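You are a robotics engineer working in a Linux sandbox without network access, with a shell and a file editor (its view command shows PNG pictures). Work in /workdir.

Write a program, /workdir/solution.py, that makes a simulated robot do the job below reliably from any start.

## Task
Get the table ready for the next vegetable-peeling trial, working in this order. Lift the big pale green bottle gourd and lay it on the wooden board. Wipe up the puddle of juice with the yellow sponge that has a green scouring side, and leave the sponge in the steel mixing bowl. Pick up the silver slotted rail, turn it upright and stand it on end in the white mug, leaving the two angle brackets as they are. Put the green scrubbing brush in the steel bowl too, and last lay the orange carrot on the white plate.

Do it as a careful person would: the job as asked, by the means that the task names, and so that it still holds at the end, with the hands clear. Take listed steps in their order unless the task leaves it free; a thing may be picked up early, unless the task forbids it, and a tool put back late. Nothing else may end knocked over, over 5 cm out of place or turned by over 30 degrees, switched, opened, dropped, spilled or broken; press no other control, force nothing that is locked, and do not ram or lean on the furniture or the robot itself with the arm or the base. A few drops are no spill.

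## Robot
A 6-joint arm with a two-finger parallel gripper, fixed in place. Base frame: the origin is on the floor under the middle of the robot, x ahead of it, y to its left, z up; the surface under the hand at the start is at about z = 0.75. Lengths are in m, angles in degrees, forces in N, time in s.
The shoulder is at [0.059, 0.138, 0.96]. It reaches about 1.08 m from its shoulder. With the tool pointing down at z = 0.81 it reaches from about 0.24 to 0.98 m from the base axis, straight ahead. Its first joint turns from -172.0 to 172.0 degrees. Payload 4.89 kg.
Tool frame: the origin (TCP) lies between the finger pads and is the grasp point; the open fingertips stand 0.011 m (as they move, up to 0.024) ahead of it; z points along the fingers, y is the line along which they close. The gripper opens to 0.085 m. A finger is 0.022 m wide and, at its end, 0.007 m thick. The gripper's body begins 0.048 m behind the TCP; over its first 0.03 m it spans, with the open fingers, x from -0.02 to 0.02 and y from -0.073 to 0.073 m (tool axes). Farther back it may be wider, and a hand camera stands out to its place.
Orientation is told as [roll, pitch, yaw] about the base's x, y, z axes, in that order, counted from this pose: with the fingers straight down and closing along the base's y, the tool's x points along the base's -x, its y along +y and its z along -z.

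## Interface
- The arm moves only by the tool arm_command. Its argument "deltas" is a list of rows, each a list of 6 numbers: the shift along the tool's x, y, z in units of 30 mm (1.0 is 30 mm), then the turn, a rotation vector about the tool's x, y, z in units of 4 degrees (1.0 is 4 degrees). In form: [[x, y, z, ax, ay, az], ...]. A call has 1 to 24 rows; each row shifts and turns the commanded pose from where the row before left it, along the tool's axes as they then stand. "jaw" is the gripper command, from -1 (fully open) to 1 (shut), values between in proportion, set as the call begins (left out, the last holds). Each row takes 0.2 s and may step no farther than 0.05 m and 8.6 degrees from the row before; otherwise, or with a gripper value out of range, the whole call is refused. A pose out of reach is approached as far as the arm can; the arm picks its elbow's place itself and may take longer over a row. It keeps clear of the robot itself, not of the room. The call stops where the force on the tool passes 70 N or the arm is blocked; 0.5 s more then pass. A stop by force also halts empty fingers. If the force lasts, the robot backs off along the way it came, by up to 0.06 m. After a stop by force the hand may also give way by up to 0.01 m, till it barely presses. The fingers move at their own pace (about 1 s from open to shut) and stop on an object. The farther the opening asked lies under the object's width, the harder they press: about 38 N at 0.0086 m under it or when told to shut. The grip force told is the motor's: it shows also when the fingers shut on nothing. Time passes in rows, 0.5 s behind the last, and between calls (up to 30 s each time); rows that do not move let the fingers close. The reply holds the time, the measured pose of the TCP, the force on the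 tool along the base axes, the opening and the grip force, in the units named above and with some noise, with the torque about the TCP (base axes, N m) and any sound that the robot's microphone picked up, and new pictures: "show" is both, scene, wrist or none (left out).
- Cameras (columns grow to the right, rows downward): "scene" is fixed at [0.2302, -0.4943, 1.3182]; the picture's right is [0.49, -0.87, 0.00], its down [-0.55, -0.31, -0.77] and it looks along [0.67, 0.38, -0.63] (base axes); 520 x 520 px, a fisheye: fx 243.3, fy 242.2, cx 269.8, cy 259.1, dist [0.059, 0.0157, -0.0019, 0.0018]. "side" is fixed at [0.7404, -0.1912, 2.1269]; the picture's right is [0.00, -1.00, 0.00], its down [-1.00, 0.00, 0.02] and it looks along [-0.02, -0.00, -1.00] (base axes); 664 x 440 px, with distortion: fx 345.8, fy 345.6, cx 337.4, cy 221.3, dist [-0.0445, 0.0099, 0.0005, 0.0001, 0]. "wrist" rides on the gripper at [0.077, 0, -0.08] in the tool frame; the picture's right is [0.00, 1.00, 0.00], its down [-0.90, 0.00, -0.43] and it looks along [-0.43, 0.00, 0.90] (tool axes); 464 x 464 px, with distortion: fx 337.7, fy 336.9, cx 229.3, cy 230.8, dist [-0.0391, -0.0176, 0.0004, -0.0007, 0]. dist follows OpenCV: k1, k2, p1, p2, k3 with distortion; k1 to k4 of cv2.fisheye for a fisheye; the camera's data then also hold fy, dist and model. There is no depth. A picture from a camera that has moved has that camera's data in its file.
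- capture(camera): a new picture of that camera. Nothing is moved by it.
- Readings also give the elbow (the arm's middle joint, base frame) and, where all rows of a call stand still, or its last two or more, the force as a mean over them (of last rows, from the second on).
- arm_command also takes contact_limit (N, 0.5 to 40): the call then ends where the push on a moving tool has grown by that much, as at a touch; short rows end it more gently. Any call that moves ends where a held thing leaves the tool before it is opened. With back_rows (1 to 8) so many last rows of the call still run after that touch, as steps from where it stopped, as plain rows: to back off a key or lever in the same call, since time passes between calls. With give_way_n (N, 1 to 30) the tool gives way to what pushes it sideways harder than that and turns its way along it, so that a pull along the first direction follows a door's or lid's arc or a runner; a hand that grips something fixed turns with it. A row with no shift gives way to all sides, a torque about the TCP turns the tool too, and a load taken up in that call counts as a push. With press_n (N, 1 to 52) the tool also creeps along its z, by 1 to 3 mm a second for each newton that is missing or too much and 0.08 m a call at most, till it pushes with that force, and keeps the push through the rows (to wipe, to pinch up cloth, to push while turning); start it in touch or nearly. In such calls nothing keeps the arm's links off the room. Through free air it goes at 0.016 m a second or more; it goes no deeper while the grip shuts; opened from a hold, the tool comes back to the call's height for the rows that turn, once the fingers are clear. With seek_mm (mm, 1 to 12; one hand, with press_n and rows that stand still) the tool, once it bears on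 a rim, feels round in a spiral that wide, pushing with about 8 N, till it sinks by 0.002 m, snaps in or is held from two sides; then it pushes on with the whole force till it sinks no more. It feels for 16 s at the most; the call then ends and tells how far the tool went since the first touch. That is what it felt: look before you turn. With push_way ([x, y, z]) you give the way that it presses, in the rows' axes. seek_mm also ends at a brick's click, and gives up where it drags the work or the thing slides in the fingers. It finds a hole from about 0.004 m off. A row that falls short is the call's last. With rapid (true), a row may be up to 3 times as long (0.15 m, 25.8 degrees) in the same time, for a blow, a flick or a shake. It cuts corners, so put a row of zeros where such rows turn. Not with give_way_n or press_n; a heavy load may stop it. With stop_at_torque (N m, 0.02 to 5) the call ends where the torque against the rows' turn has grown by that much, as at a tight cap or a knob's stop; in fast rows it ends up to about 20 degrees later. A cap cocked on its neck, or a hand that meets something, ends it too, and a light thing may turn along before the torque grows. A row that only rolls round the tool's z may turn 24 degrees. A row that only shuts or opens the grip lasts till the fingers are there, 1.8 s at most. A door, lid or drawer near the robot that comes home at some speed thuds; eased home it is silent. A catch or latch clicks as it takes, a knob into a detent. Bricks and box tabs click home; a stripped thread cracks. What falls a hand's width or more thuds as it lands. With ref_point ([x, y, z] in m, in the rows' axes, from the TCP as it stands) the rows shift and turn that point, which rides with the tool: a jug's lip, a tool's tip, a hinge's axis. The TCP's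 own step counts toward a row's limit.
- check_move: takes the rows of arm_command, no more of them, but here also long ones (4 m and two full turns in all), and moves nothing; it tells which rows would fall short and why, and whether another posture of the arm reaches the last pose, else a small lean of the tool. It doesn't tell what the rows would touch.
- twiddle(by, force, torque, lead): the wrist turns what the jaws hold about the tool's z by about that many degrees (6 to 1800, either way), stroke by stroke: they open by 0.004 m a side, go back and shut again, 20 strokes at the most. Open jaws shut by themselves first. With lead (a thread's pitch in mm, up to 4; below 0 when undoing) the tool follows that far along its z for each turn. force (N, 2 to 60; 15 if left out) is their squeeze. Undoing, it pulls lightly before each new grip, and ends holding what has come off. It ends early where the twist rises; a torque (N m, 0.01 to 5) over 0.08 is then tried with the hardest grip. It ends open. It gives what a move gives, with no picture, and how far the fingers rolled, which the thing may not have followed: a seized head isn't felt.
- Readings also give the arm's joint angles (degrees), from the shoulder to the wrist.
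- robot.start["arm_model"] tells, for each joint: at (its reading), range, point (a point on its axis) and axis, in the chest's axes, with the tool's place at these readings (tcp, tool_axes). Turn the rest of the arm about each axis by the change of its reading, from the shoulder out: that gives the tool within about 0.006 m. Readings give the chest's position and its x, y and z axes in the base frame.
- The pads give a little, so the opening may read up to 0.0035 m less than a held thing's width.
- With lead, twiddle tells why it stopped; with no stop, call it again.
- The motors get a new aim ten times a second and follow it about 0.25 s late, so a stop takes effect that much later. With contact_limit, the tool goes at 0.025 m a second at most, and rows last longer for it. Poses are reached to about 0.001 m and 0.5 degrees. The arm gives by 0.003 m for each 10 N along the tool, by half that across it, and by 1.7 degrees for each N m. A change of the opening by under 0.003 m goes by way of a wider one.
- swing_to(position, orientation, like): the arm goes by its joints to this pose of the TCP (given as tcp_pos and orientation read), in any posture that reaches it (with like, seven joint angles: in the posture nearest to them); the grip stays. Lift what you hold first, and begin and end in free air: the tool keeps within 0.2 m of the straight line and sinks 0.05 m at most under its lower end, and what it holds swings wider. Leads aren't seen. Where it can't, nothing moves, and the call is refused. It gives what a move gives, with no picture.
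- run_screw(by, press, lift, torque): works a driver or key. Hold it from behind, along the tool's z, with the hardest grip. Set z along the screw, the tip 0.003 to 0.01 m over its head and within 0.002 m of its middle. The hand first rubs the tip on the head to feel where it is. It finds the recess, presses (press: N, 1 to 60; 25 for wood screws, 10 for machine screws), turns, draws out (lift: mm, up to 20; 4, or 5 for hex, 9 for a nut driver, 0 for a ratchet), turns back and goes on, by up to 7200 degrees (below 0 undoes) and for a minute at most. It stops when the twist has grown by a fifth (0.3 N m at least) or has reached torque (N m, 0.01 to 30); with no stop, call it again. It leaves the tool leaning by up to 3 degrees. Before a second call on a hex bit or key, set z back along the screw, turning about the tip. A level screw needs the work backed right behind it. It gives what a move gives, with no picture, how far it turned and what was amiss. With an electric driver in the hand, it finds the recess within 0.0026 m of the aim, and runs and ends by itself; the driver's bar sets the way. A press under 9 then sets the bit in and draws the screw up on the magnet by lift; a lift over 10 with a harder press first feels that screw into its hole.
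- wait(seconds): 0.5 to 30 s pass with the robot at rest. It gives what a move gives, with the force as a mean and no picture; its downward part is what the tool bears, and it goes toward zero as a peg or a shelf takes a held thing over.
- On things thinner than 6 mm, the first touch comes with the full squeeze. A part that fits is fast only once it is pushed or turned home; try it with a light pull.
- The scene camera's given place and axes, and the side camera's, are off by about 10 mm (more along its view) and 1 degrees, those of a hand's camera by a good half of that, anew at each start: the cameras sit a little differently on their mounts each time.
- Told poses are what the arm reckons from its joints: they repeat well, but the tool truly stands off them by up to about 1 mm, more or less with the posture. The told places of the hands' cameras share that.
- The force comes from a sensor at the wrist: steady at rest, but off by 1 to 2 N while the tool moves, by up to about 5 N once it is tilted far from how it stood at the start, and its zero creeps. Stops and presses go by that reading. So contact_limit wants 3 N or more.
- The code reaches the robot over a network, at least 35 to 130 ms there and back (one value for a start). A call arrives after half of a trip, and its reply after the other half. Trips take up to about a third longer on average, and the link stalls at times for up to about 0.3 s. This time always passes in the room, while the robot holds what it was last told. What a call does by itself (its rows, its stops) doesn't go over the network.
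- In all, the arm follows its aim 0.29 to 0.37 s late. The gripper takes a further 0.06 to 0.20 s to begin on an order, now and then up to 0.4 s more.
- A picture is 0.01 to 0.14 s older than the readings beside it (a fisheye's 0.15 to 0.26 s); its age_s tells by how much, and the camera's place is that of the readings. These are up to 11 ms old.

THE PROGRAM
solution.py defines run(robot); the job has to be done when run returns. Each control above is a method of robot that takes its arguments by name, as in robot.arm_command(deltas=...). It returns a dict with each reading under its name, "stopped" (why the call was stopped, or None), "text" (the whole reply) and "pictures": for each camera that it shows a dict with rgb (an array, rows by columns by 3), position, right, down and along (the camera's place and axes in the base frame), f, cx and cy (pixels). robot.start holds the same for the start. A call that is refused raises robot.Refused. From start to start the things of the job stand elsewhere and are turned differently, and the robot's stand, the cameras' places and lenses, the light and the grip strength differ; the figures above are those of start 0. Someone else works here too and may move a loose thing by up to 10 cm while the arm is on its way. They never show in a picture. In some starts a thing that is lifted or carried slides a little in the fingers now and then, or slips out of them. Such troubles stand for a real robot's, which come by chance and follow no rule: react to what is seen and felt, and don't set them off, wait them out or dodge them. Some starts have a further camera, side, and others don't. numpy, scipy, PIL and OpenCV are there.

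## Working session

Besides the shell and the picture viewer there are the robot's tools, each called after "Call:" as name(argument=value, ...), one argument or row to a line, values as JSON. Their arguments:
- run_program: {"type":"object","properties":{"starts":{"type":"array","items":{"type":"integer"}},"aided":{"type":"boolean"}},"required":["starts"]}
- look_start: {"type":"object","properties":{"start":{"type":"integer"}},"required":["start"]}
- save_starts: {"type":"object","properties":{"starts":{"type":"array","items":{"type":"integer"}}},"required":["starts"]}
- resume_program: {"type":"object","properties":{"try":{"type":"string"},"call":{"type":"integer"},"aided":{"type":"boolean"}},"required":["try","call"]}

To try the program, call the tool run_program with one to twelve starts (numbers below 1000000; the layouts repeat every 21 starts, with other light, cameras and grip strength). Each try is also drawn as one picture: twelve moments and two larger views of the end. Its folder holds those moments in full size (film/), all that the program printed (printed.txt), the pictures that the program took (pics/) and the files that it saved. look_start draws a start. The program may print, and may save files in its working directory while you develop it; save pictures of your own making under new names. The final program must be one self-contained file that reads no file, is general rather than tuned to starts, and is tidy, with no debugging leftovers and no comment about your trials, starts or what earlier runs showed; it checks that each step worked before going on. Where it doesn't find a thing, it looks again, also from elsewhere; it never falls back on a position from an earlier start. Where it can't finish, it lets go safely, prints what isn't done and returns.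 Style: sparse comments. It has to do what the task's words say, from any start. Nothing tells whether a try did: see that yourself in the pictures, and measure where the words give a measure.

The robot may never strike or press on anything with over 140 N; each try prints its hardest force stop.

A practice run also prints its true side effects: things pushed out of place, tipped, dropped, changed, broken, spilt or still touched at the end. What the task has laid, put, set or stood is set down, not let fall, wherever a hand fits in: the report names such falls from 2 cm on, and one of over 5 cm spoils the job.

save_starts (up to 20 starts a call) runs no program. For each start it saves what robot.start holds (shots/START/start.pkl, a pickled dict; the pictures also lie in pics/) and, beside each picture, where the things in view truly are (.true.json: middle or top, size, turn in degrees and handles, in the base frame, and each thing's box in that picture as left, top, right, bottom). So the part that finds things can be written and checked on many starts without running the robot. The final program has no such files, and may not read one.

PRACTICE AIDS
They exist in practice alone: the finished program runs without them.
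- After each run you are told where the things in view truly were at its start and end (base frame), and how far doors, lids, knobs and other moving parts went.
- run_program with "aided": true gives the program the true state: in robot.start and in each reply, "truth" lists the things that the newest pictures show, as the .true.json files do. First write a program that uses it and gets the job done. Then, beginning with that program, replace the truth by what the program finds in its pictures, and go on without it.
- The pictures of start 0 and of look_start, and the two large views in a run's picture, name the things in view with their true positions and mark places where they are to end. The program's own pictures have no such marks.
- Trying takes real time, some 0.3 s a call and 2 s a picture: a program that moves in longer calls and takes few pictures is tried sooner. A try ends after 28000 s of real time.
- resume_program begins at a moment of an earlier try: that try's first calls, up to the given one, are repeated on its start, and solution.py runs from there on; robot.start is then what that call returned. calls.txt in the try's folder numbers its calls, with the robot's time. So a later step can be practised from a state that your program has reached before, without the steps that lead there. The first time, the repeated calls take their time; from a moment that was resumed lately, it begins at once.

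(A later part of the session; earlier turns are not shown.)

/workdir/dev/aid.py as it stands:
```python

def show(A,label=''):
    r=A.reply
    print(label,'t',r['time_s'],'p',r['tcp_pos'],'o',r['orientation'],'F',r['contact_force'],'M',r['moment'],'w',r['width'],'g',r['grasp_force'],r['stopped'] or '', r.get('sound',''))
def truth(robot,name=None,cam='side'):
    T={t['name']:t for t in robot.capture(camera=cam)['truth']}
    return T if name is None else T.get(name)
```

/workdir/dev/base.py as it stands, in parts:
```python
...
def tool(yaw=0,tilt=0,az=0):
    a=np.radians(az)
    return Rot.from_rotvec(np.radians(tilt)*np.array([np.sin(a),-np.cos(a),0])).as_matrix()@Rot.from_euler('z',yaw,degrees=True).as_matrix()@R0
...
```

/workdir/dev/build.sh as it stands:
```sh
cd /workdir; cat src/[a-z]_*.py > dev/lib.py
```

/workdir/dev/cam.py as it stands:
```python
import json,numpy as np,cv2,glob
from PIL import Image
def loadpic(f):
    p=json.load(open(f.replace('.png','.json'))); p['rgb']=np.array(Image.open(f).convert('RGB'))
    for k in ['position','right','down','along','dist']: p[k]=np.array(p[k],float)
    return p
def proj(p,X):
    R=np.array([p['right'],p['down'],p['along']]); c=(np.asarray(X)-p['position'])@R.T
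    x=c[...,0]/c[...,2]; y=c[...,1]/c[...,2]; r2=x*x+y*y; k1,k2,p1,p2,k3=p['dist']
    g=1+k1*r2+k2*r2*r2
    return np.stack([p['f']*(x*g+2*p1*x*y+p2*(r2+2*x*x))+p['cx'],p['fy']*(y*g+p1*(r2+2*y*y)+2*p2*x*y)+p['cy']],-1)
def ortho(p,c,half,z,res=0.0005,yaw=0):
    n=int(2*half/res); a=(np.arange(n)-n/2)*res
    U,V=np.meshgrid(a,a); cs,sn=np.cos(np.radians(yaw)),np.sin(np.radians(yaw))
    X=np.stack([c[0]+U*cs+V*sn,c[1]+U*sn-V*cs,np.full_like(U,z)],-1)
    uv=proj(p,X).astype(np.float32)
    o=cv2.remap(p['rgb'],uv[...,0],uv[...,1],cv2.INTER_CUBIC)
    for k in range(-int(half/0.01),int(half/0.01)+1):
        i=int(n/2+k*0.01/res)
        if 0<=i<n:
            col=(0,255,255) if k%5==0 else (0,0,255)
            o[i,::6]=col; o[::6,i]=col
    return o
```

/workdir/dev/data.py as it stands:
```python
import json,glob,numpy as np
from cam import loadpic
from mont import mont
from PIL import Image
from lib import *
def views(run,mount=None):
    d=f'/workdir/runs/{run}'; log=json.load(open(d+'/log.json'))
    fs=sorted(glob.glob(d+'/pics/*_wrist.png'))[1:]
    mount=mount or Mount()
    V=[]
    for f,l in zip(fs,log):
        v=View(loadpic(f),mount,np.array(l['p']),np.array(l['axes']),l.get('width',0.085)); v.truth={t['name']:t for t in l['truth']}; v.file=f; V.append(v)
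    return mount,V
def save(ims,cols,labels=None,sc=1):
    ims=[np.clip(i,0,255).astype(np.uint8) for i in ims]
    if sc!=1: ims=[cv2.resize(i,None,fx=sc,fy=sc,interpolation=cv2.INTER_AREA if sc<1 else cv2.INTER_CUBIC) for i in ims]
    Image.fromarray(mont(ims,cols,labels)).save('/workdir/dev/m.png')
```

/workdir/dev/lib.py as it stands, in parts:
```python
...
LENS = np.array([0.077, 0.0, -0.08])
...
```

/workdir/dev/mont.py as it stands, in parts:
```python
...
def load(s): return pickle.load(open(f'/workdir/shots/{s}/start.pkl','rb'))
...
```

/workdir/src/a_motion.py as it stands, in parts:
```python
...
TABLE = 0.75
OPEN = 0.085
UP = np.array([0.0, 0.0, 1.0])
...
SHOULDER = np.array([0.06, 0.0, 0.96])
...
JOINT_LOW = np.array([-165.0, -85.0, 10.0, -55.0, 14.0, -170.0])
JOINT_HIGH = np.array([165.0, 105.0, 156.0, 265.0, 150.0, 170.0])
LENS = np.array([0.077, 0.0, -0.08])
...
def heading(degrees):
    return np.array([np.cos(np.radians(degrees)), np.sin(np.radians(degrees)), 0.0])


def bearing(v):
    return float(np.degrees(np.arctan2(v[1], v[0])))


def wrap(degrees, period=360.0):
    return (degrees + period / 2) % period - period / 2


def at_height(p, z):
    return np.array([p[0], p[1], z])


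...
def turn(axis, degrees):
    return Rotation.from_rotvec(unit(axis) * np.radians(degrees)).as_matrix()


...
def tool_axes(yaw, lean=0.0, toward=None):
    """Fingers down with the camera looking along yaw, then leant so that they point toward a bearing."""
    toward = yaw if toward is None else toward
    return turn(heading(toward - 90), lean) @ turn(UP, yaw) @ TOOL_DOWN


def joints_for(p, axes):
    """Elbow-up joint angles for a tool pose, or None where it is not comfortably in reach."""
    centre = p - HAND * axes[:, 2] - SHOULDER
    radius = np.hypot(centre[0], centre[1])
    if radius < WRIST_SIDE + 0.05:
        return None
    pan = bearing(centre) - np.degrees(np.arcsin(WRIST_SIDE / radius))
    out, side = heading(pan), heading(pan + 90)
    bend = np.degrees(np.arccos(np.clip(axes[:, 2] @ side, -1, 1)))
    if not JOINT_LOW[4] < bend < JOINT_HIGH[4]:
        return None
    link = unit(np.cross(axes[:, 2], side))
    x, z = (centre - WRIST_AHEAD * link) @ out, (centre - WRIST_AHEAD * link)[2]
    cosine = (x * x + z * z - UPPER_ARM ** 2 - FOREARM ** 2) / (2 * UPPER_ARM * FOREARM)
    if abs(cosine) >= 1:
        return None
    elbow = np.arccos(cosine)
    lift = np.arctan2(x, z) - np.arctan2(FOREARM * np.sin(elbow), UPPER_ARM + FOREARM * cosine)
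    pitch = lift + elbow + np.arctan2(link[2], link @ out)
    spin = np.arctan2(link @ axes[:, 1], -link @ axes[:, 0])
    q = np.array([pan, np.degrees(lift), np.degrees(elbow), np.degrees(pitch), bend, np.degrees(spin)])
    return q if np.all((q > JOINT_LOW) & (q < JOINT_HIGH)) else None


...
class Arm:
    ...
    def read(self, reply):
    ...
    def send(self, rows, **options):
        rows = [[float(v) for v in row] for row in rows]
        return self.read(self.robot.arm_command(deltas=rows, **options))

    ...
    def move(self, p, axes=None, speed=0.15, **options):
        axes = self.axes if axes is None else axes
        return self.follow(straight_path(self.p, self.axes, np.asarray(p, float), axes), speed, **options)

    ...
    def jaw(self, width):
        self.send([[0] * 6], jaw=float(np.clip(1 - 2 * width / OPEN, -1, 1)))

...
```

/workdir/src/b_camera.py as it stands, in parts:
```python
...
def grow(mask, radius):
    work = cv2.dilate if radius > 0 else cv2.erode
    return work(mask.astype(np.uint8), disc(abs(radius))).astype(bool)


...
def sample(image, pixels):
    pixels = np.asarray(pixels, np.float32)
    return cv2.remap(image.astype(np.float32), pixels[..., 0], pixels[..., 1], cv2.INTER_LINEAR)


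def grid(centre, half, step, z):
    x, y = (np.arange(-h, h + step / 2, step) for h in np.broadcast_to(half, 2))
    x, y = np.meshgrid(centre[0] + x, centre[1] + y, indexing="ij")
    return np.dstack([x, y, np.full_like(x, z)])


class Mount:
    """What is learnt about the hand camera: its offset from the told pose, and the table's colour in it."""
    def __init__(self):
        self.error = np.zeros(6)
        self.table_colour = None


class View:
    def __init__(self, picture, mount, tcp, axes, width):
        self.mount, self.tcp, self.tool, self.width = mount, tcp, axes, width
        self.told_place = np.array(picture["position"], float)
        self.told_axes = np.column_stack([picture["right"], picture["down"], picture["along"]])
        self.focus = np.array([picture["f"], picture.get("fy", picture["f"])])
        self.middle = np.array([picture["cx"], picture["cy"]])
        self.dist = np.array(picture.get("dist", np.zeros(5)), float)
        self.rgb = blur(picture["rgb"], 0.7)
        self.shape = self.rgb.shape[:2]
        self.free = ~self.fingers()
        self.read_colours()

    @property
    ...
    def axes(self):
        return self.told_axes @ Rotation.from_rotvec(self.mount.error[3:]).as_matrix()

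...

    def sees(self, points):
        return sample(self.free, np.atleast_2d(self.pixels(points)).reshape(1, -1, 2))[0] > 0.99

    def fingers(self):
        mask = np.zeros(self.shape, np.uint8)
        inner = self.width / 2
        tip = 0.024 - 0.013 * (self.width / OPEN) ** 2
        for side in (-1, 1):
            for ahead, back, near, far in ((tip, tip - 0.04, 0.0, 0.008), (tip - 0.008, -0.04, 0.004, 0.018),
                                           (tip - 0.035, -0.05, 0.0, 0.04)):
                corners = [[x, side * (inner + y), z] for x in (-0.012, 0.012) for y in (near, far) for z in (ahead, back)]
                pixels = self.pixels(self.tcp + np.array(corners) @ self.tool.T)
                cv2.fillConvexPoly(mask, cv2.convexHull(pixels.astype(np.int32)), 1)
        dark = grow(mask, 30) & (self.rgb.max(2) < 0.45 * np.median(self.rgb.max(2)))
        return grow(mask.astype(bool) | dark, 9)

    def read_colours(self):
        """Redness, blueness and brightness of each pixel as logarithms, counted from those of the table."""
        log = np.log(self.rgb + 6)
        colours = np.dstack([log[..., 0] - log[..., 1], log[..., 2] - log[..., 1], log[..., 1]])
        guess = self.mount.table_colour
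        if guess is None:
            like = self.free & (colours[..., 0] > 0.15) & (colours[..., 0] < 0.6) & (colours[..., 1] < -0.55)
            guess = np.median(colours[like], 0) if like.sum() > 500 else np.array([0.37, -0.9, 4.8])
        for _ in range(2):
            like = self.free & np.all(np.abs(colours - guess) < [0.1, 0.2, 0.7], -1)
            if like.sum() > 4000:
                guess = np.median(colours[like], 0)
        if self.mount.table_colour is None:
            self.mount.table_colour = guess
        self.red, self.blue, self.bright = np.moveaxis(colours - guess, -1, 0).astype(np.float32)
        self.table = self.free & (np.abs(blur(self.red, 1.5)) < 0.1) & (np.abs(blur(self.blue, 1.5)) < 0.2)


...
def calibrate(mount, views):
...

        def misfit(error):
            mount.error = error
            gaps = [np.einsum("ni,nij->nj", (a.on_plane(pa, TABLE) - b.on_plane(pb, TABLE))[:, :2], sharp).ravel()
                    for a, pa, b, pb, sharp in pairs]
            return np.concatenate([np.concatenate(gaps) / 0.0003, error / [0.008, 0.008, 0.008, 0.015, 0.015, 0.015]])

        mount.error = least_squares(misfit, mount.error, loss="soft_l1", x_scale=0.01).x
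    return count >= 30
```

View /workdir/dev/m.png

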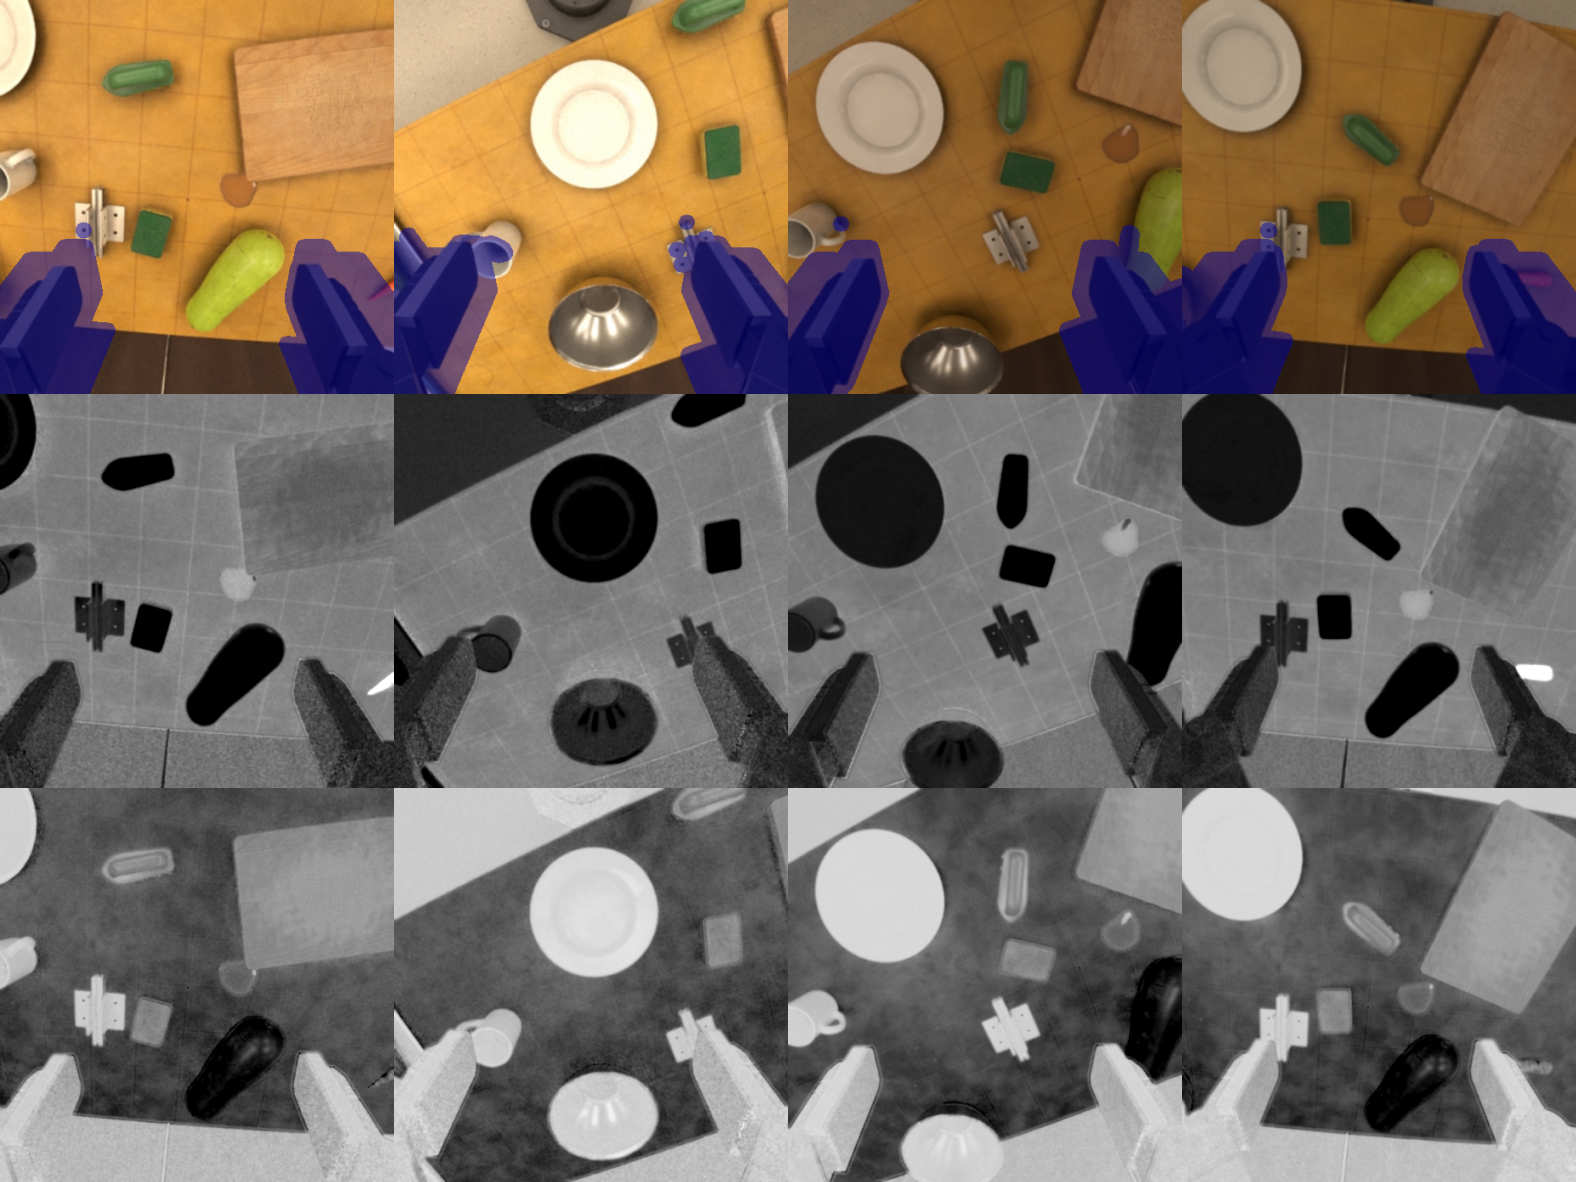

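```bash
cd /workdir
python3 - <<'EOF'
import re
s=open('/workdir/src/b_camera.py').read()
a=s.index("    def fingers(self):"); b=s.index("    def read_colours(self):")
s=s[:a]+'''    def fingers(self):
        mask = np.zeros(self.shape, np.uint8)
        tip = fingertip(self.width)
        spread = max(0.058 - self.width / 2, 0.03)
        for side in (-1, 1):
            for rings in (((tip, 0.0, 0.007, 0.011), (tip - 0.039, 0.0, 0.007, 0.011)),
                          ((tip - 0.008, 0.007, 0.013, 0.009), (tip - 0.04, 0.007, 0.02, 0.015)),
                          ((tip - 0.035, 0.005, 0.02, 0.019), (-0.045, 0.005 - self.width / 9, spread, 0.02))):
                corners = [[x, side * (self.width / 2 + y), z] for z, near, far, half in rings
                           for x in (-half, half) for y in (near, far)]
                pixels = self.pixels(self.tcp + np.array(corners) @ self.tool.T)
                cv2.fillConvexPoly(mask, cv2.convexHull(pixels.astype(np.int32)), 1)
        return grow(mask, 7 if self.mount.known else 26)

'''+s[b:]
s=s.replace('''        self.free = ~self.fingers()
        self.read_colours()
''','''        self.read_colours()
''').replace('''        log = np.log(self.rgb + 6)
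''','''        self.free = ~self.fingers()
        log = np.log(self.rgb + 6)
''').replace('''        self.error = np.zeros(6)
''','''        self.error = np.zeros(6)
        self.known = False
''').replace('''    return count >= 30
''','''    mount.known = count >= 30
    for view in views:
        view.read_colours()
''')
s=s.replace('''    def sees(self, points):
        return sample(self.free, np.atleast_2d(self.pixels(points)).reshape(1, -1, 2))[0] > 0.99
''','''    def sees(self, points):
        return sample(self.free, self.pixels(points)) > 0.99
''')
s=s.replace('''    pixels = np.asarray(pixels, np.float32)
    return cv2.remap(image.astype(np.float32), pixels[..., 0], pixels[..., 1], cv2.INTER_LINEAR)
''','''    pixels = np.asarray(pixels, np.float32)
    table = pixels.reshape(-1, pixels.shape[-2] if pixels.ndim > 1 else 1, 2)
    return cv2.remap(image.astype(np.float32), table, None, cv2.INTER_LINEAR).reshape(pixels.shape[:-1])
''')
open('/workdir/src/b_camera.py','w').write(s)
s=open('/workdir/src/a_motion.py').read()
s=s.replace('''def joints_for(''','''def fingertip(width):
    return 0.024 - 0.013 * (width / OPEN) ** 3


def joints_for(''')
open('/workdir/src/a_motion.py','w').write(s)
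EOF
cat > src/c_shapes.py <<'EOF'


# ---------------------------------------------------------------- the things and how they look

def ring(radius, z, x=0.0, y=0.0, count=40):
    angles = np.linspace(0, 2 * np.pi, count, endpoint=False)
    return np.column_stack([x + radius * np.cos(angles), y + radius * np.sin(angles), np.full(count, z)])


def ball(x, y, z, radius):
    return np.vstack([ring(radius * np.cos(a), z + radius * np.sin(a), x, y, 28) for a in np.radians(np.arange(-75, 76, 15))])


def slab(xs, ys, zs, corner=0.0):
    return np.vstack([ring(corner, z, x, y, 12 if corner else 1) for z in zs
                      for x in (xs[0] + corner, xs[1] - corner) for y in (ys[0] + corner, ys[1] - corner)])


def chain(balls):
    return [np.vstack([ball(*a), ball(*b)]) for a, b in zip(balls, balls[1:])]


def lime(view):
    return np.minimum(-0.2 - view.red, 0.3 - view.blue)


def green(view):
    return np.minimum(-0.36 - view.red, view.blue - 0.08)


def orange(view):
    return np.minimum(view.red - 0.25, view.bright + 1.2)


def wood(view):
    return np.minimum.reduce([view.blue - 0.2, 0.52 - view.blue, 2 * (view.red + 0.17), 4 * (0.06 - view.red), view.bright + 0.5])


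def grey(view):
    return np.minimum.reduce([view.blue - 0.36, -3 * (view.red + 0.1), 3 * (view.red + 0.5)])


def white(view):
    return np.minimum(grey(view), view.bright - 0.15)


class Shape:
    """A thing as convex parts over its footing; height is the level at which its plan is matched."""

    def __init__(self, colour, parts, height, period):
        self.colour, self.parts, self.height, self.period = colour, parts, height, period
        self.reach = max(np.hypot(part[:, 0], part[:, 1]).max() for part in parts)
        self.top = max(part[:, 2].max() for part in parts)


GOURD_BALLS = np.array([[-91, 2, 49, 50.5], [-61, -2, 46.5, 50], [-31, -3, 45, 48.5], [-1, -2.6, 42, 46],
                        [29, -1.8, 41.5, 41.5], [60, -1.5, 40, 39.4], [90, 0.5, 37, 39]]) / 1000
CARROT_BALLS = np.array([[-68, 0, 16, 16], [-10, 0, 13, 13], [45, 0, 8, 8], [80, 0, 3, 3]]) / 1000
BRUSH_PLAN = np.array([[-62, 15], [-56, 20], [20, 26], [36, 24], [50, 16], [62, 3]]) / 1000
RAIL_LENGTH, RAIL_SIDE = 0.15, 0.02
MUG_RADIUS, MUG_HEIGHT = 0.039, 0.095
BOWL_RADIUS, BOWL_HEIGHT = 0.109, 0.1
BOARD_HALF, BOARD_HEIGHT = np.array([0.17, 0.12]), 0.022
SPONGE_HALF, SPONGE_HEIGHT = np.array([0.0475, 0.0325]), 0.032

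RAIL_BAR = slab((-0.075, 0.075), (-0.01, 0.01), (0, 0.02))
BRACKETS = [slab((-0.0385, 0.0415), sorted((side * 0.011, side * far)), (0, z))
            for side in (-1, 1) for far, z in ((0.051, 0.004), (0.015, 0.04))]
SHAPES = {
    "gourd": Shape(lime, chain(GOURD_BALLS), 0.044, 360),
    "board": Shape(wood, [slab((-0.17, 0.17), (-0.12, 0.12), (0.018, BOARD_HEIGHT), 0.012)], BOARD_HEIGHT, 180),
    "sponge": Shape(green, [slab((-0.0475, 0.0475), (-0.0325, 0.0325), (0.026, 0.031), 0.007)], 0.03, 180),
    "brush": Shape(green, [np.array([[x, side * y, z] for x, y in BRUSH_PLAN for side in (-1, 1) for z in (0.02, 0.031)]),
                           slab((-0.057, 0.044), (-0.013, 0.013), (0.03, 0.061), 0.012)], 0.035, 360),
    "carrot": Shape(orange, chain(CARROT_BALLS), 0.012, 360),
    "plate": Shape(white, [ring(0.114, 0.024, count=72)], 0.024, 0),
    "bowl": Shape(grey, [ring(BOWL_RADIUS, BOWL_HEIGHT - 0.001, count=72)], BOWL_HEIGHT, 0),
    "mug": Shape(grey, [np.vstack([ring(MUG_RADIUS, MUG_HEIGHT), ring(MUG_RADIUS - 0.002, 0.004)])], 0.05, 0),
    "rail in brackets": Shape(grey, [RAIL_BAR] + BRACKETS, 0.012, 180),
    "brackets": Shape(grey, BRACKETS, 0.006, 180),
    "rail": Shape(grey, [RAIL_BAR], 0.012, 180),
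}


class Thing:
    def __init__(self, name, p, yaw, score=0.0, seen=0.0):
        self.name, self.p, self.yaw, self.score, self.seen = name, np.array(p, float), yaw, score, seen

    def world(self, local):
        return self.p + np.asarray(local, float) @ turn(UP, self.yaw).T

    def local(self, points):
        return (np.asarray(points, float) - self.p) @ turn(UP, self.yaw)


def silhouette(view, thing, spacing=4.0):
    """Points of the thing on its outline in a view, the outline's normals there, and the parts' polygons."""
    found = []
    for part in SHAPES[thing.name].parts:
        pixels = view.pixels(thing.world(part))
        order = cv2.convexHull(pixels.astype(np.float32), returnPoints=False)[:, 0]
        corners, solid = pixels[order], part[order]
        edges = np.roll(corners, -1, 0) - corners
        lengths = np.linalg.norm(edges, axis=1) + 1e-9
        normals = edges[:, ::-1] * [1, -1] / lengths[:, None]
        walked = np.concatenate([[0], np.cumsum(lengths)])
        stops = np.arange(0, walked[-1], spacing)
        k = np.searchsorted(walked, stops, side="right") - 1
        share = ((stops - walked[k]) / lengths[k])[:, None]
        found.append((solid[k] + share * (np.roll(solid, -1, 0) - solid)[k], corners[k] + share * edges[k], normals[k],
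                      corners, normals))
    points, directions = [], []
    for index, (solid, pixels, normal, _, _) in enumerate(found):
        keep = np.ones(len(solid), bool)
        for other, (_, _, _, corners, normals) in enumerate(found):
            if other != index:
                keep &= ((pixels + 0.7 * normal) @ normals.T - (corners * normals).sum(1)).max(1) > 0
        points.append(solid[keep])
        directions.append(normal[keep])
    return np.vstack(points), np.vstack(directions), [entry[3] for entry in found]


def paint(view, polygons):
    mask = np.zeros(view.shape, np.uint8)
    for polygon in polygons:
        cv2.fillConvexPoly(mask, np.round(polygon).astype(np.int32), 1)
    return mask.astype(bool)


def refine(view, field, thing):
    """Slides a thing until its outline lies on the edge of its colour, and scores the match."""
    shape = SHAPES[thing.name]
    metre = view.focus[0] / np.linalg.norm(thing.p - view.place)
    for reach in (0.022, 0.014, 0.008, 0.005, 0.004, None):
        points, normals, polygons = silhouette(view, thing)
        if len(points) < 12:
            return None
        pixels = view.pixels(thing.world(points))
        offsets = np.arange(-1, 1.01, 0.05) * max(3.0, (reach or 0.003) * metre)
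        lines = pixels[:, None] + offsets[:, None] * normals[:, None]
        values, free = sample(field, lines), sample(view.free, lines) > 0.99
        crossing = (values[:, :-1] > 0) & (values[:, 1:] <= 0) & free[:, :-1] & free[:, 1:]
        k = np.where(crossing, np.abs(offsets[:-1]), np.inf).argmin(1)
        rows = np.arange(len(k))
        hit = crossing[rows, k]
        if hit.sum() < 10:
            return None
        if reach is None:
            break
        a, b = values[rows, k][hit], values[rows, k + 1][hit]
        gap = offsets[k][hit] + a / (a - b) * (offsets[1] - offsets[0])
        nudged = [Thing(thing.name, thing.p + shift, thing.yaw + swing)
                  for shift, swing in (([0.001, 0, 0], 0), ([0, 0.001, 0], 0), (0, 1.0 if shape.period else 0))]
        slope = np.column_stack([((view.pixels(n.world(points)) - pixels) * normals).sum(1)[hit] for n in nudged]
                                + [np.ones(hit.sum())])
        change = np.zeros(4)
        for _ in range(3):
            weight = 1 / (1 + ((gap - slope @ change) / (0.4 * offsets[-1])) ** 2)
            change = np.linalg.solve(slope.T @ (slope * weight[:, None]) + np.diag([0.05, 0.05, 0.05, 0.3 * len(gap)]),
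                                     slope.T @ (gap * weight))
        thing = Thing(thing.name, thing.p + [change[0] / 1000, change[1] / 1000, 0], thing.yaw + change[2])
    visible = free[:, len(offsets) // 2]
    inside = grow(paint(view, polygons), -2) & view.free
    if inside.sum() < 20:
        return None
    thing.seen = visible.mean()
    thing.score = hit[visible].mean() * (field[inside] > 0).mean() ** 2
    thing.colour = np.median([view.red[inside], view.blue[inside], view.bright[inside]], axis=1)
    thing.distance = np.linalg.norm(thing.p - view.place)
    return thing


def seeds(view, field, name, centre, half, base):
    """The few places and turns at which a thing's plan best matches its colour."""
    shape, step = SHAPES[name], 0.005
    points = grid(centre, np.add(half, shape.reach), step, base + shape.height)
    pixels = view.pixels(points)
    votes = (2 * sample(field > 0, pixels) - 1) * (sample(view.free, pixels) > 0.99)
    if (votes > 0).sum() < 15:
        return []
    size = int(shape.reach / step) + 5
    yaws = np.arange(0, shape.period or 1, 15)
    scores = []
    for yaw in yaws:
        plan = np.zeros((2 * size + 1,) * 2, np.uint8)
        for part in shape.parts:
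            cells = np.round((part @ turn(UP, yaw).T)[:, 1::-1] / step).astype(np.int32) + size
            cv2.fillConvexPoly(plan, cv2.convexHull(cells), 1)
        rim = grow(plan, 3) & (plan == 0)
        kernel = (plan / plan.sum() - rim / rim.sum()).astype(np.float32)
        scores.append(cv2.filter2D(votes, -1, kernel, borderType=cv2.BORDER_CONSTANT))
    best, turned = np.max(scores, 0), np.argmax(scores, 0)
    found = []
    for _ in range(4):
        i, j = np.unravel_index(best.argmax(), best.shape)
        if best[i, j] < 0.55:
            break
        for flip in (0, 180) if shape.period == 360 else (0,):
            found.append(Thing(name, at_height(points[i, j], base), float(yaws[turned[i, j]] + flip)))
        best[np.linalg.norm(points - points[i, j], axis=-1) < max(0.04, 0.6 * shape.reach)] = 0
    return found


def spot(view, name, centre=(0.65, 0.0), half=(0.5, 0.85), base=TABLE):
    field = SHAPES[name].colour(view)
    fits = [refine(view, field, seed) for seed in seeds(view, field, name, centre, half, base)]
    return sorted((fit for fit in fits if fit), key=lambda fit: -fit.score)
EOF
sh dev/build.sh; cd dev; cat >> data.py <<'EOF'
def true_pose(T,n):
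    N={'gourd':'bottle gourd','board':'board','sponge':'sponge','brush':'vegetable brush','carrot':'carrot','plate':'dinner plate','bowl':'steel mixing bowl','mug':'mug','rail in brackets':'slotted rail','rail':'slotted rail'}
    t=T.get(N[n])
    if t is None: return None
    c=np.array(t.get('centre',t.get('top'))); yaw=t.get('yaw',0)
    if n=='sponge':
        k=np.array(t['corners']); d=[k[1]-k[0],k[2]-k[1]]; yaw=bearing(max(d,key=np.linalg.norm))
    if n=='mug': c=c-heading(yaw)*0.019
    if n.startswith('rail'): yaw+=90
    return c,yaw
def draw(v,things):
    im=v.rgb.copy()*np.where(v.free,1,0.6)[...,None]+(~v.free)[...,None]*[0,0,60]
    for t in things:
        for u in v.pixels(t.world(silhouette(v,t)[0])).round().astype(int):
            if 0<=u[0]<im.shape[1] and 0<=u[1]<im.shape[0]: im[u[1],u[0]]=[255,0,255]
    return im
EOF
cat > t7.py <<'EOF'
from data import *
import pickle,time
E=pickle.load(open('E.pkl','rb'))
R={}; t0=time.time()
names=['gourd','board','sponge','brush','carrot','plate','bowl','mug','rail in brackets']
for s in range(12):
    m=Mount(); m.error=E[s]; m.known=True
    m,V=views(f'004_start{s}',m)
    T={}
    for v in V: T.update(v.truth)
    for k,v in enumerate(V):
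        for n in names:
            c,yaw=true_pose(T,n)
            for j,f in enumerate(spot(v,n)):
                d=(f.p-c)@turn(UP,yaw); R.setdefault(n,[]).append([s,k,d[0]*1000,d[1]*1000,wrap(f.yaw-yaw,SHAPES[n].period or 1e-9),f.score,f.seen,*f.colour])
print(time.time()-t0)
pickle.dump(R,open('R.pkl','wb'))
EOF
cat > t8.py <<'EOF'
import pickle,numpy as np
np.set_printoptions(suppress=True,linewidth=200)
R=pickle.load(open('R.pkl','rb'))
for n,a in R.items():
    a=np.array(a); a=a[a[:,6]>0.6]; near=np.hypot(a[:,2],a[:,3])<20; g=near&(a[:,5]>0.7)
    print(n,'starts',len(set(a[g,0])),'n',g.sum(),'mean',a[g,2:4].mean(0).round(1),'sd',a[g,2:4].std(0).round(1),'yaw',np.percentile(np.abs(a[g,4]),[50,90,100]).round(1),'score',np.percentile(a[near,5],[5,25,50,95]).round(2),'col',a[g,7:].min(0).round(2),a[g,7:].max(0).round(2))
    b=a[~near]; b=b[np.argsort(-b[:,5])][:3]
    for r in b:
        if r[5]>0.55: print('     false',r.round(2))
EOF
python3 t7.py && python3 t8.py
```

```text
67.87335515022278
gourd starts 12 n 43 mean [-0.7  0. ] sd [2.3 1. ] yaw [0.1 0.2 0.5] score [0.21 0.31 0.82 0.99] col [-0.41 -0.41  0.2 ] [-0.37 -0.32  0.33]
     false [ 3.    1.   28.94  0.01  1.15  0.62  1.   -0.39 -0.39  0.28]
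     false [ 8.    1.   30.64 -0.59  1.31  0.6   1.   -0.4  -0.39  0.28]
     false [ 2.    1.   31.08 -1.71  1.12  0.6   1.   -0.38 -0.36  0.24]
board starts 12 n 27 mean [0.1 0.1] sd [1.  0.8] yaw [0.2 0.4 0.6] score [0.99 1.   1.   1.  ] col [-0.06  0.33  0.  ] [-0.04  0.37  0.11]
sponge starts 12 n 66 mean [-0.  0.] sd [1.  0.9] yaw [0.2 0.6 1. ] score [0.3  0.88 1.   1.  ] col [-0.8   0.25 -0.45] [-0.63  0.37 -0.34]
     false [   3.      0.    816.31 -183.65   64.98    0.68    0.77   -0.43    0.88   -0.94]
     false [  8.     0.   897.05 -88.69  81.49   0.64   0.61  -0.42   0.86  -0.9 ]
     false [   9.      0.    188.99 -822.33   83.49    0.6     0.66   -0.53    0.96   -0.95]
brush starts 10 n 73 mean [-0.6 -0.4] sd [3.1 1.1] yaw [  0.4 178.7 179.9] score [0.26 0.39 0.61 1.  ] col [-0.63  0.26 -0.26] [-0.56  0.35 -0.13]
     false [  1.     5.    33.8  114.42 -10.1    0.72   0.63  -0.72   0.35  -0.35]
     false [   8.      0.    297.94 -667.26 -146.25    0.68    0.62   -0.42    0.86   -0.9 ]
     false [   3.      0.   -738.   -391.92  139.42    0.66    0.64   -0.41    0.86   -0.93]
carrot starts 12 n 35 mean [-1.4  0.3] sd [9.5 2.4] yaw [179.2 179.6 180. ] score [0.22 0.57 0.81 1.  ] col [ 0.44  0.13 -0.39] [ 0.52  0.22 -0.19]
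     false [  2.     0.   -21.3    4.92 178.66   0.75   1.     0.5    0.14  -0.37]
     false [ 11.     0.   -21.57   2.73 179.18   0.75   1.     0.5    0.12  -0.37]
     false [  9.     0.    21.03   1.34 179.57   0.65   1.     0.49   0.16  -0.27]
plate starts 12 n 29 mean [ 0.3 -0.2] sd [1.1 1.1] yaw [0. 0. 0.] score [0.98 1.   1.   1.  ] col [-0.34  0.66  0.45] [-0.27  0.7   0.56]
mug starts 12 n 32 mean [1.1 0.5] sd [1.6 1.2] yaw [0. 0. 0.] score [0.6  0.86 0.9  1.  ] col [-0.26  0.54 -0.28] [-0.18  0.66  0.15]
rail in brackets starts 12 n 45 mean [ 0.3 -0.5] sd [1.6 0.9] yaw [0.2 0.5 0.7] score [0.72 0.81 0.88 0.97] col [-0.25  0.56 -0.22] [-0.18  0.64  0.27]
bowl starts 8 n 8 mean [-0.1 -0.1] sd [1.9 3. ] yaw [0. 0. 0.] score [0.91 0.93 0.94 0.98] col [-0.25  0.63 -0.49] [-0.22  0.66 -0.38]
```

```bash
cd /workdir
sed -i 's|    return np.minimum(-0.36 - view.red, view.blue - 0.08)|    return np.minimum.reduce([-0.36 - view.red, view.blue - 0.08, 0.62 - view.blue])|' src/c_shapes.py; sh dev/build.sh; cd dev; cat > t9.py <<'EOF'
from data import *
import pickle
E=pickle.load(open('E.pkl','rb'))
m=Mount(); m.error=E[0]; m.known=True
m,V=views('004_start0',m); v0=V[0]
def old(n,w=0.085):
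    p=loadpic(f'/workdir/runs/003_start0/pics/{n:03d}_wrist.png'); A=np.column_stack([p['right'],p['down'],p['along']])
    tool=A@v0.told_axes.T@v0.tool; return View(p,m,p['position']-tool@LENS,tool,w)
ims=[]
for v,names in [(old(5),['rail in brackets']),(old(19),['sponge','brush']),(old(24),['brush']),(old(21),['brush','sponge']),(V[0],['carrot','board']),(V[3],['mug','bowl','plate']),(old(43,.06),['plate']),(old(45,.03),[]),(old(47,0),[])]:
    F=[(spot(v,n) or [None])[0] for n in names]; F=[f for f in F if f]; print([(f.name,round(f.score,2),f.p.round(4),round(f.yaw,1)) for f in F])
    ims.append(draw(v,F))
save(ims,3,sc=1.1)
EOF
python3 t9.py
```

```text
[('rail in brackets', np.float64(0.78), array([ 0.7185, -0.2285,  0.75  ]), np.float64(-0.1))]
[('sponge', np.float64(0.98), array([ 0.5695, -0.1339,  0.75  ]), np.float64(23.6)), ('brush', np.float64(0.79), array([ 0.4525, -0.1398,  0.75  ]), np.float64(462.0))]
[('brush', np.float64(0.41), array([ 0.507 , -0.1564,  0.75  ]), np.float64(28.4))]
[('brush', np.float64(0.96), array([ 0.4516, -0.1395,  0.75  ]), np.float64(102.2)), ('sponge', np.float64(0.99), array([ 0.5688, -0.1339,  0.75  ]), np.float64(23.5))]
[('carrot', np.float64(0.85), array([0.8281, 0.5077, 0.75  ]), np.float64(35.9)), ('board', np.float64(0.99), array([0.4484, 0.2002, 0.75  ]), np.float64(89.8))]
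[('mug', np.float64(1.0), array([ 0.6491, -0.4962,  0.75  ]), np.float64(0.0)), ('bowl', np.float64(0.11), array([ 0.1428, -0.3997,  0.75  ]), np.float64(0.0)), ('plate', np.float64(1.0), array([ 0.3973, -0.5254,  0.75  ]), np.float64(0.0))]
[('plate', np.float64(1.0), array([ 0.3983, -0.5251,  0.75  ]), np.float64(0.0))]
[]
[]
```

View /workdir/dev/m.png

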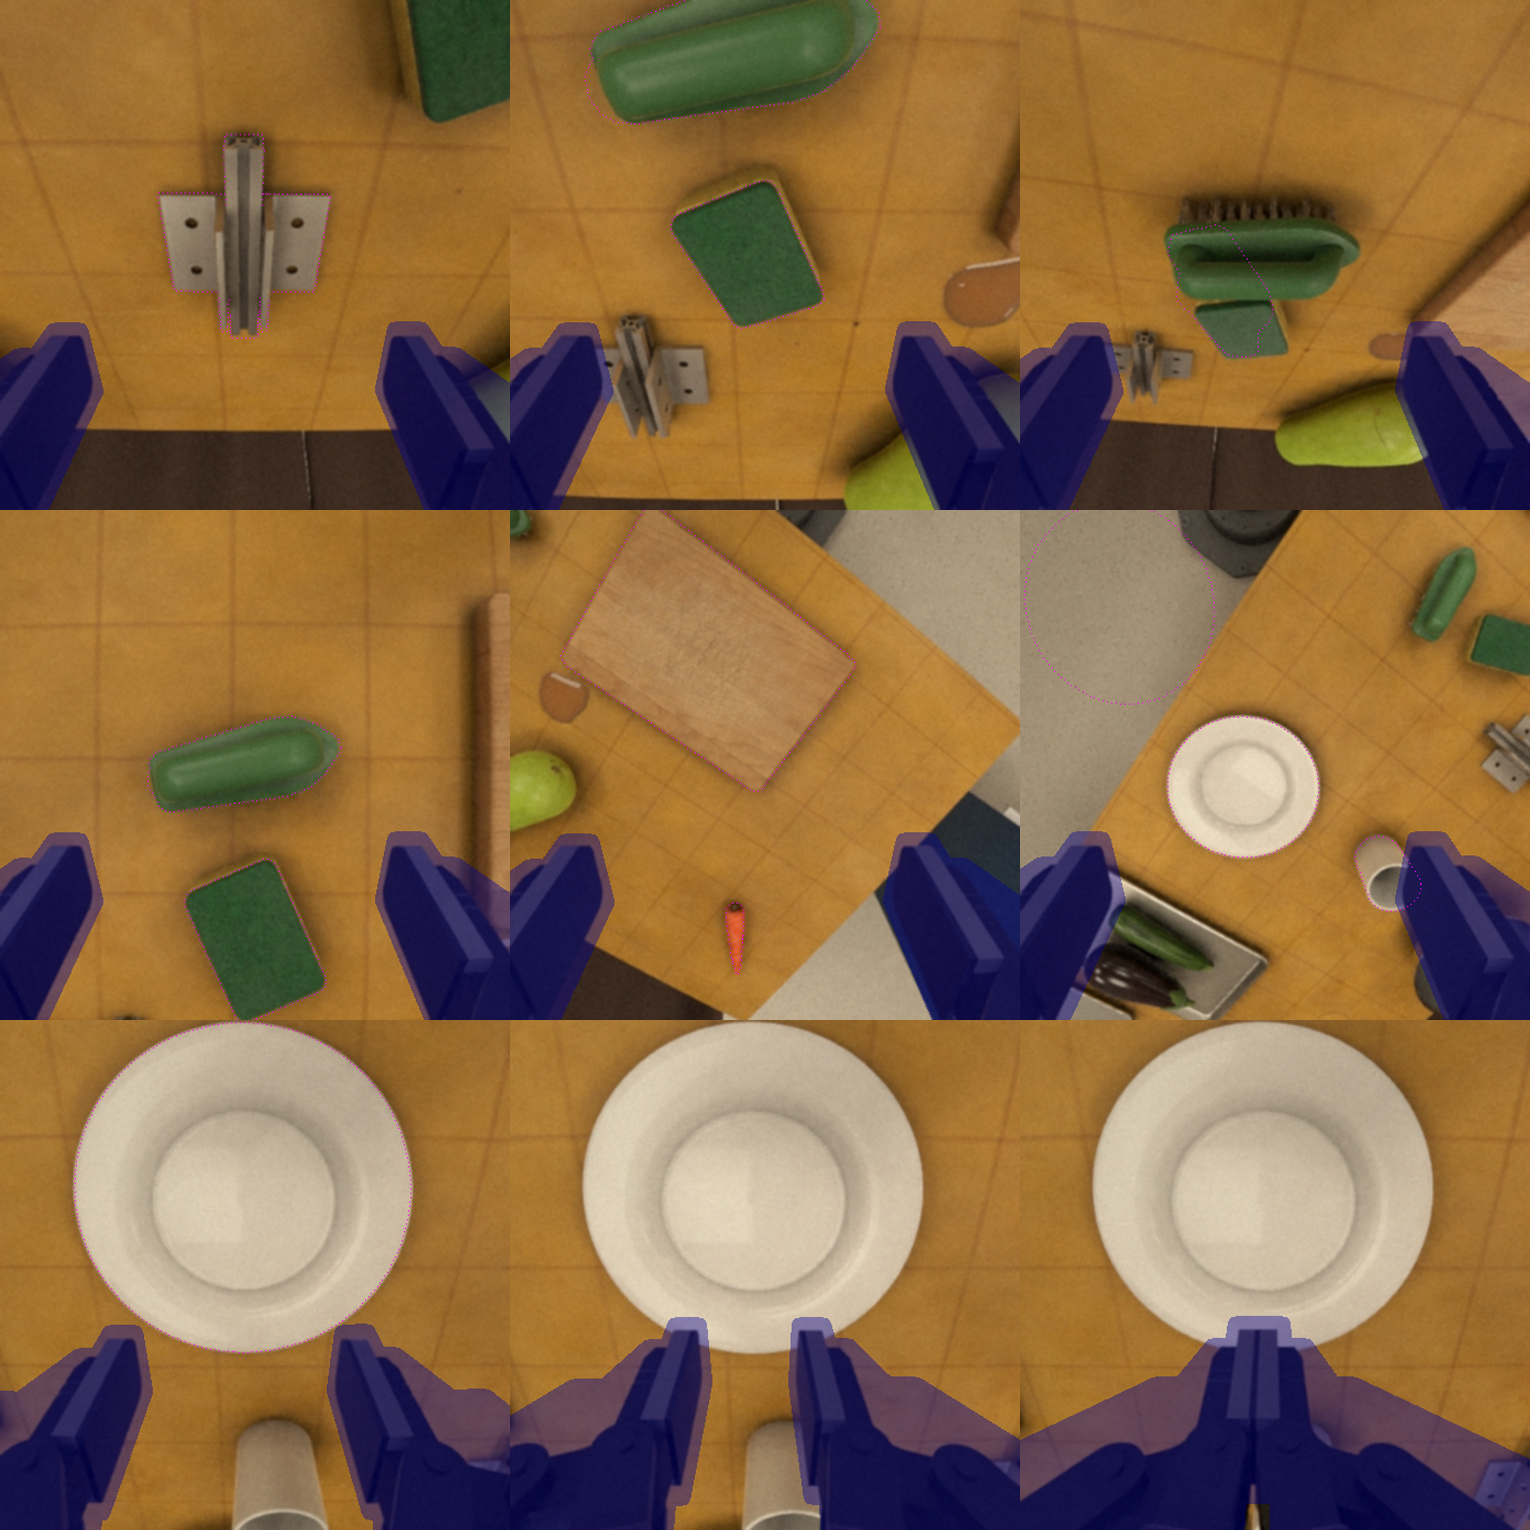

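```bash
cd /workdir; sed -i 's/JOINT_HIGH = np.array(\[165.0, 105.0, 156.0/JOINT_HIGH = np.array([165.0, 105.0, 160.0/' src/a_motion.py; cat src/a_motion.py dev/aid.py > solution.py; cat >> solution.py <<'EOF'
def run(robot):
    A=Arm(robot)
    T={t['name']:t for t in robot.start['truth']}
    snap=lambda: robot.capture(camera='wrist')
    k=np.array(T['sponge']['corners']); yaw=wrap(bearing(max([k[1]-k[0],k[2]-k[1]],key=np.linalg.norm)),180)
    rail=np.array(T['slotted rail']['centre']); pud=at_height(rail+[-0.095,0.28,0],.75)
    g=at_height(T['sponge']['centre'],0.778); R=tool_axes(yaw)
    A.swing(g+UP*0.1,R); snap(); A.move(g,R,0.05); A.jaw(0); show(A,'sponge'); A.move(g+UP*0.12); show(A); snap()
    R=tool_axes(90)
    A.swing(pud+UP*0.2+[0,-0.04,0],R); snap()
    s=at_height(pud+[0.008,-0.09,0],0.79); A.move(s,R)
    A.move(s-UP*0.03,contact_limit=4); show(A,'touch')
    for f,d in [(5,0.05),(5,0.045)]:
        n=5; A.send([[0]*6]*2+[[*(A.axes.T@[0,d/n,0]/0.03),0,0,0]]*n,press_n=f); show(A,'wipe'); print(A.reply['text'][:120].replace('\n',' | '))
        p=A.p.copy(); A.move(p+UP*0.15); snap(); A.move(p+UP*0.005,R); A.move(p-UP*0.01,contact_limit=4)
    p=A.p.copy()
    for i in range(2):
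        n=8; A.send([[*(A.axes.T@[0,-0.08/n,0]/0.03),0,0,0]]*n+[[*(A.axes.T@[0,0.08/n,0]/0.03),0,0,0]]*n,press_n=5); show(A,'wipe')
        A.move(p+UP*0.15); snap(); A.move(p+UP*0.005,R); A.move(p-UP*0.01,contact_limit=4)
    A.move(p+UP*0.18)
    b=at_height(T['steel mixing bowl']['centre'],0.75); az=bearing(b-SHOULDER)
    R=tool_axes(az+140,15,az)
    A.swing(b+UP*0.04-R[:,2]*0.17,R); snap(); show(A,'bowl'); A.move(b+UP*0.07-R[:,2]*0.02,R); snap()
    A.move(A.p-UP*0.07,contact_limit=4); show(A,'down'); print(truth(robot,'sponge','scene'))
    A.jaw(0.085); show(A); A.move(A.p-A.axes[:,2]*0.17); print(truth(robot,'sponge','wrist'))
    # rail
    R=tool_axes(0,20); g=rail+[-0.075+0.0125,0,0.019]
    A.swing(g+UP*0.2,R); A.jaw(0.045); A.move(g+UP*0.06,R); snap(); A.move(g,R,0.03); show(A,'rail'); A.jaw(0); show(A); snap()
    grip=(A.axes.T@(rail-A.p),A.axes.T)
    A.move(g+UP*0.06,R,0.04); show(A); A.move(g+UP*0.25,R); snap()
    m=at_height(T['mug']['centre'],0.76)-heading(T['mug']['yaw'])*0.019
    az=bearing(m-SHOULDER)+80
    W=turn(UP,az+180)@turn([0,1,0],90); R=W@grip[1].T; p=m+UP*0.075-R@grip[0]
    print(joints_for(p,R),R.round(2))
    A.swing(p+UP*0.125,R); show(A,'over mug'); snap(); print(truth(robot,'slotted rail','scene'))
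    A.move(p+UP*0.02,R,0.08); A.move(p-UP*0.01,R,contact_limit=3); show(A,'in'); print(truth(robot,'slotted rail','wrist'))
    A.jaw(0.05); print(truth(robot,'slotted rail','scene')); A.move(A.p-A.axes[:,2]*0.08); print(truth(robot,'slotted rail','wrist'))
    A.move(A.p+UP*0.12)
    t=T['vegetable brush']; R=tool_axes(wrap(t['yaw'],180)); g=np.array(t['handles'][0])+UP*0.006
    A.swing(g+UP*0.2,R); A.jaw(0.06); A.move(g+UP*0.06,R); snap(); A.move(g,R,0.05); A.jaw(0); show(A,'brush'); A.move(g+UP*0.2); show(A); snap()
    az=bearing(b-SHOULDER); R=tool_axes(az+140,15,az)
    A.swing(b+UP*0.08-R[:,2]*0.17,R); snap(); A.move(b+UP*0.12-R[:,2]*0.02,R)
    A.move(A.p-UP*0.07,contact_limit=4); show(A,'down'); print(truth(robot,'vegetable brush','scene'))
    A.jaw(0.05); A.move(A.p-A.axes[:,2]*0.17); print(truth(robot,'vegetable brush','wrist'))
EOF
```

```text
(no output)
```

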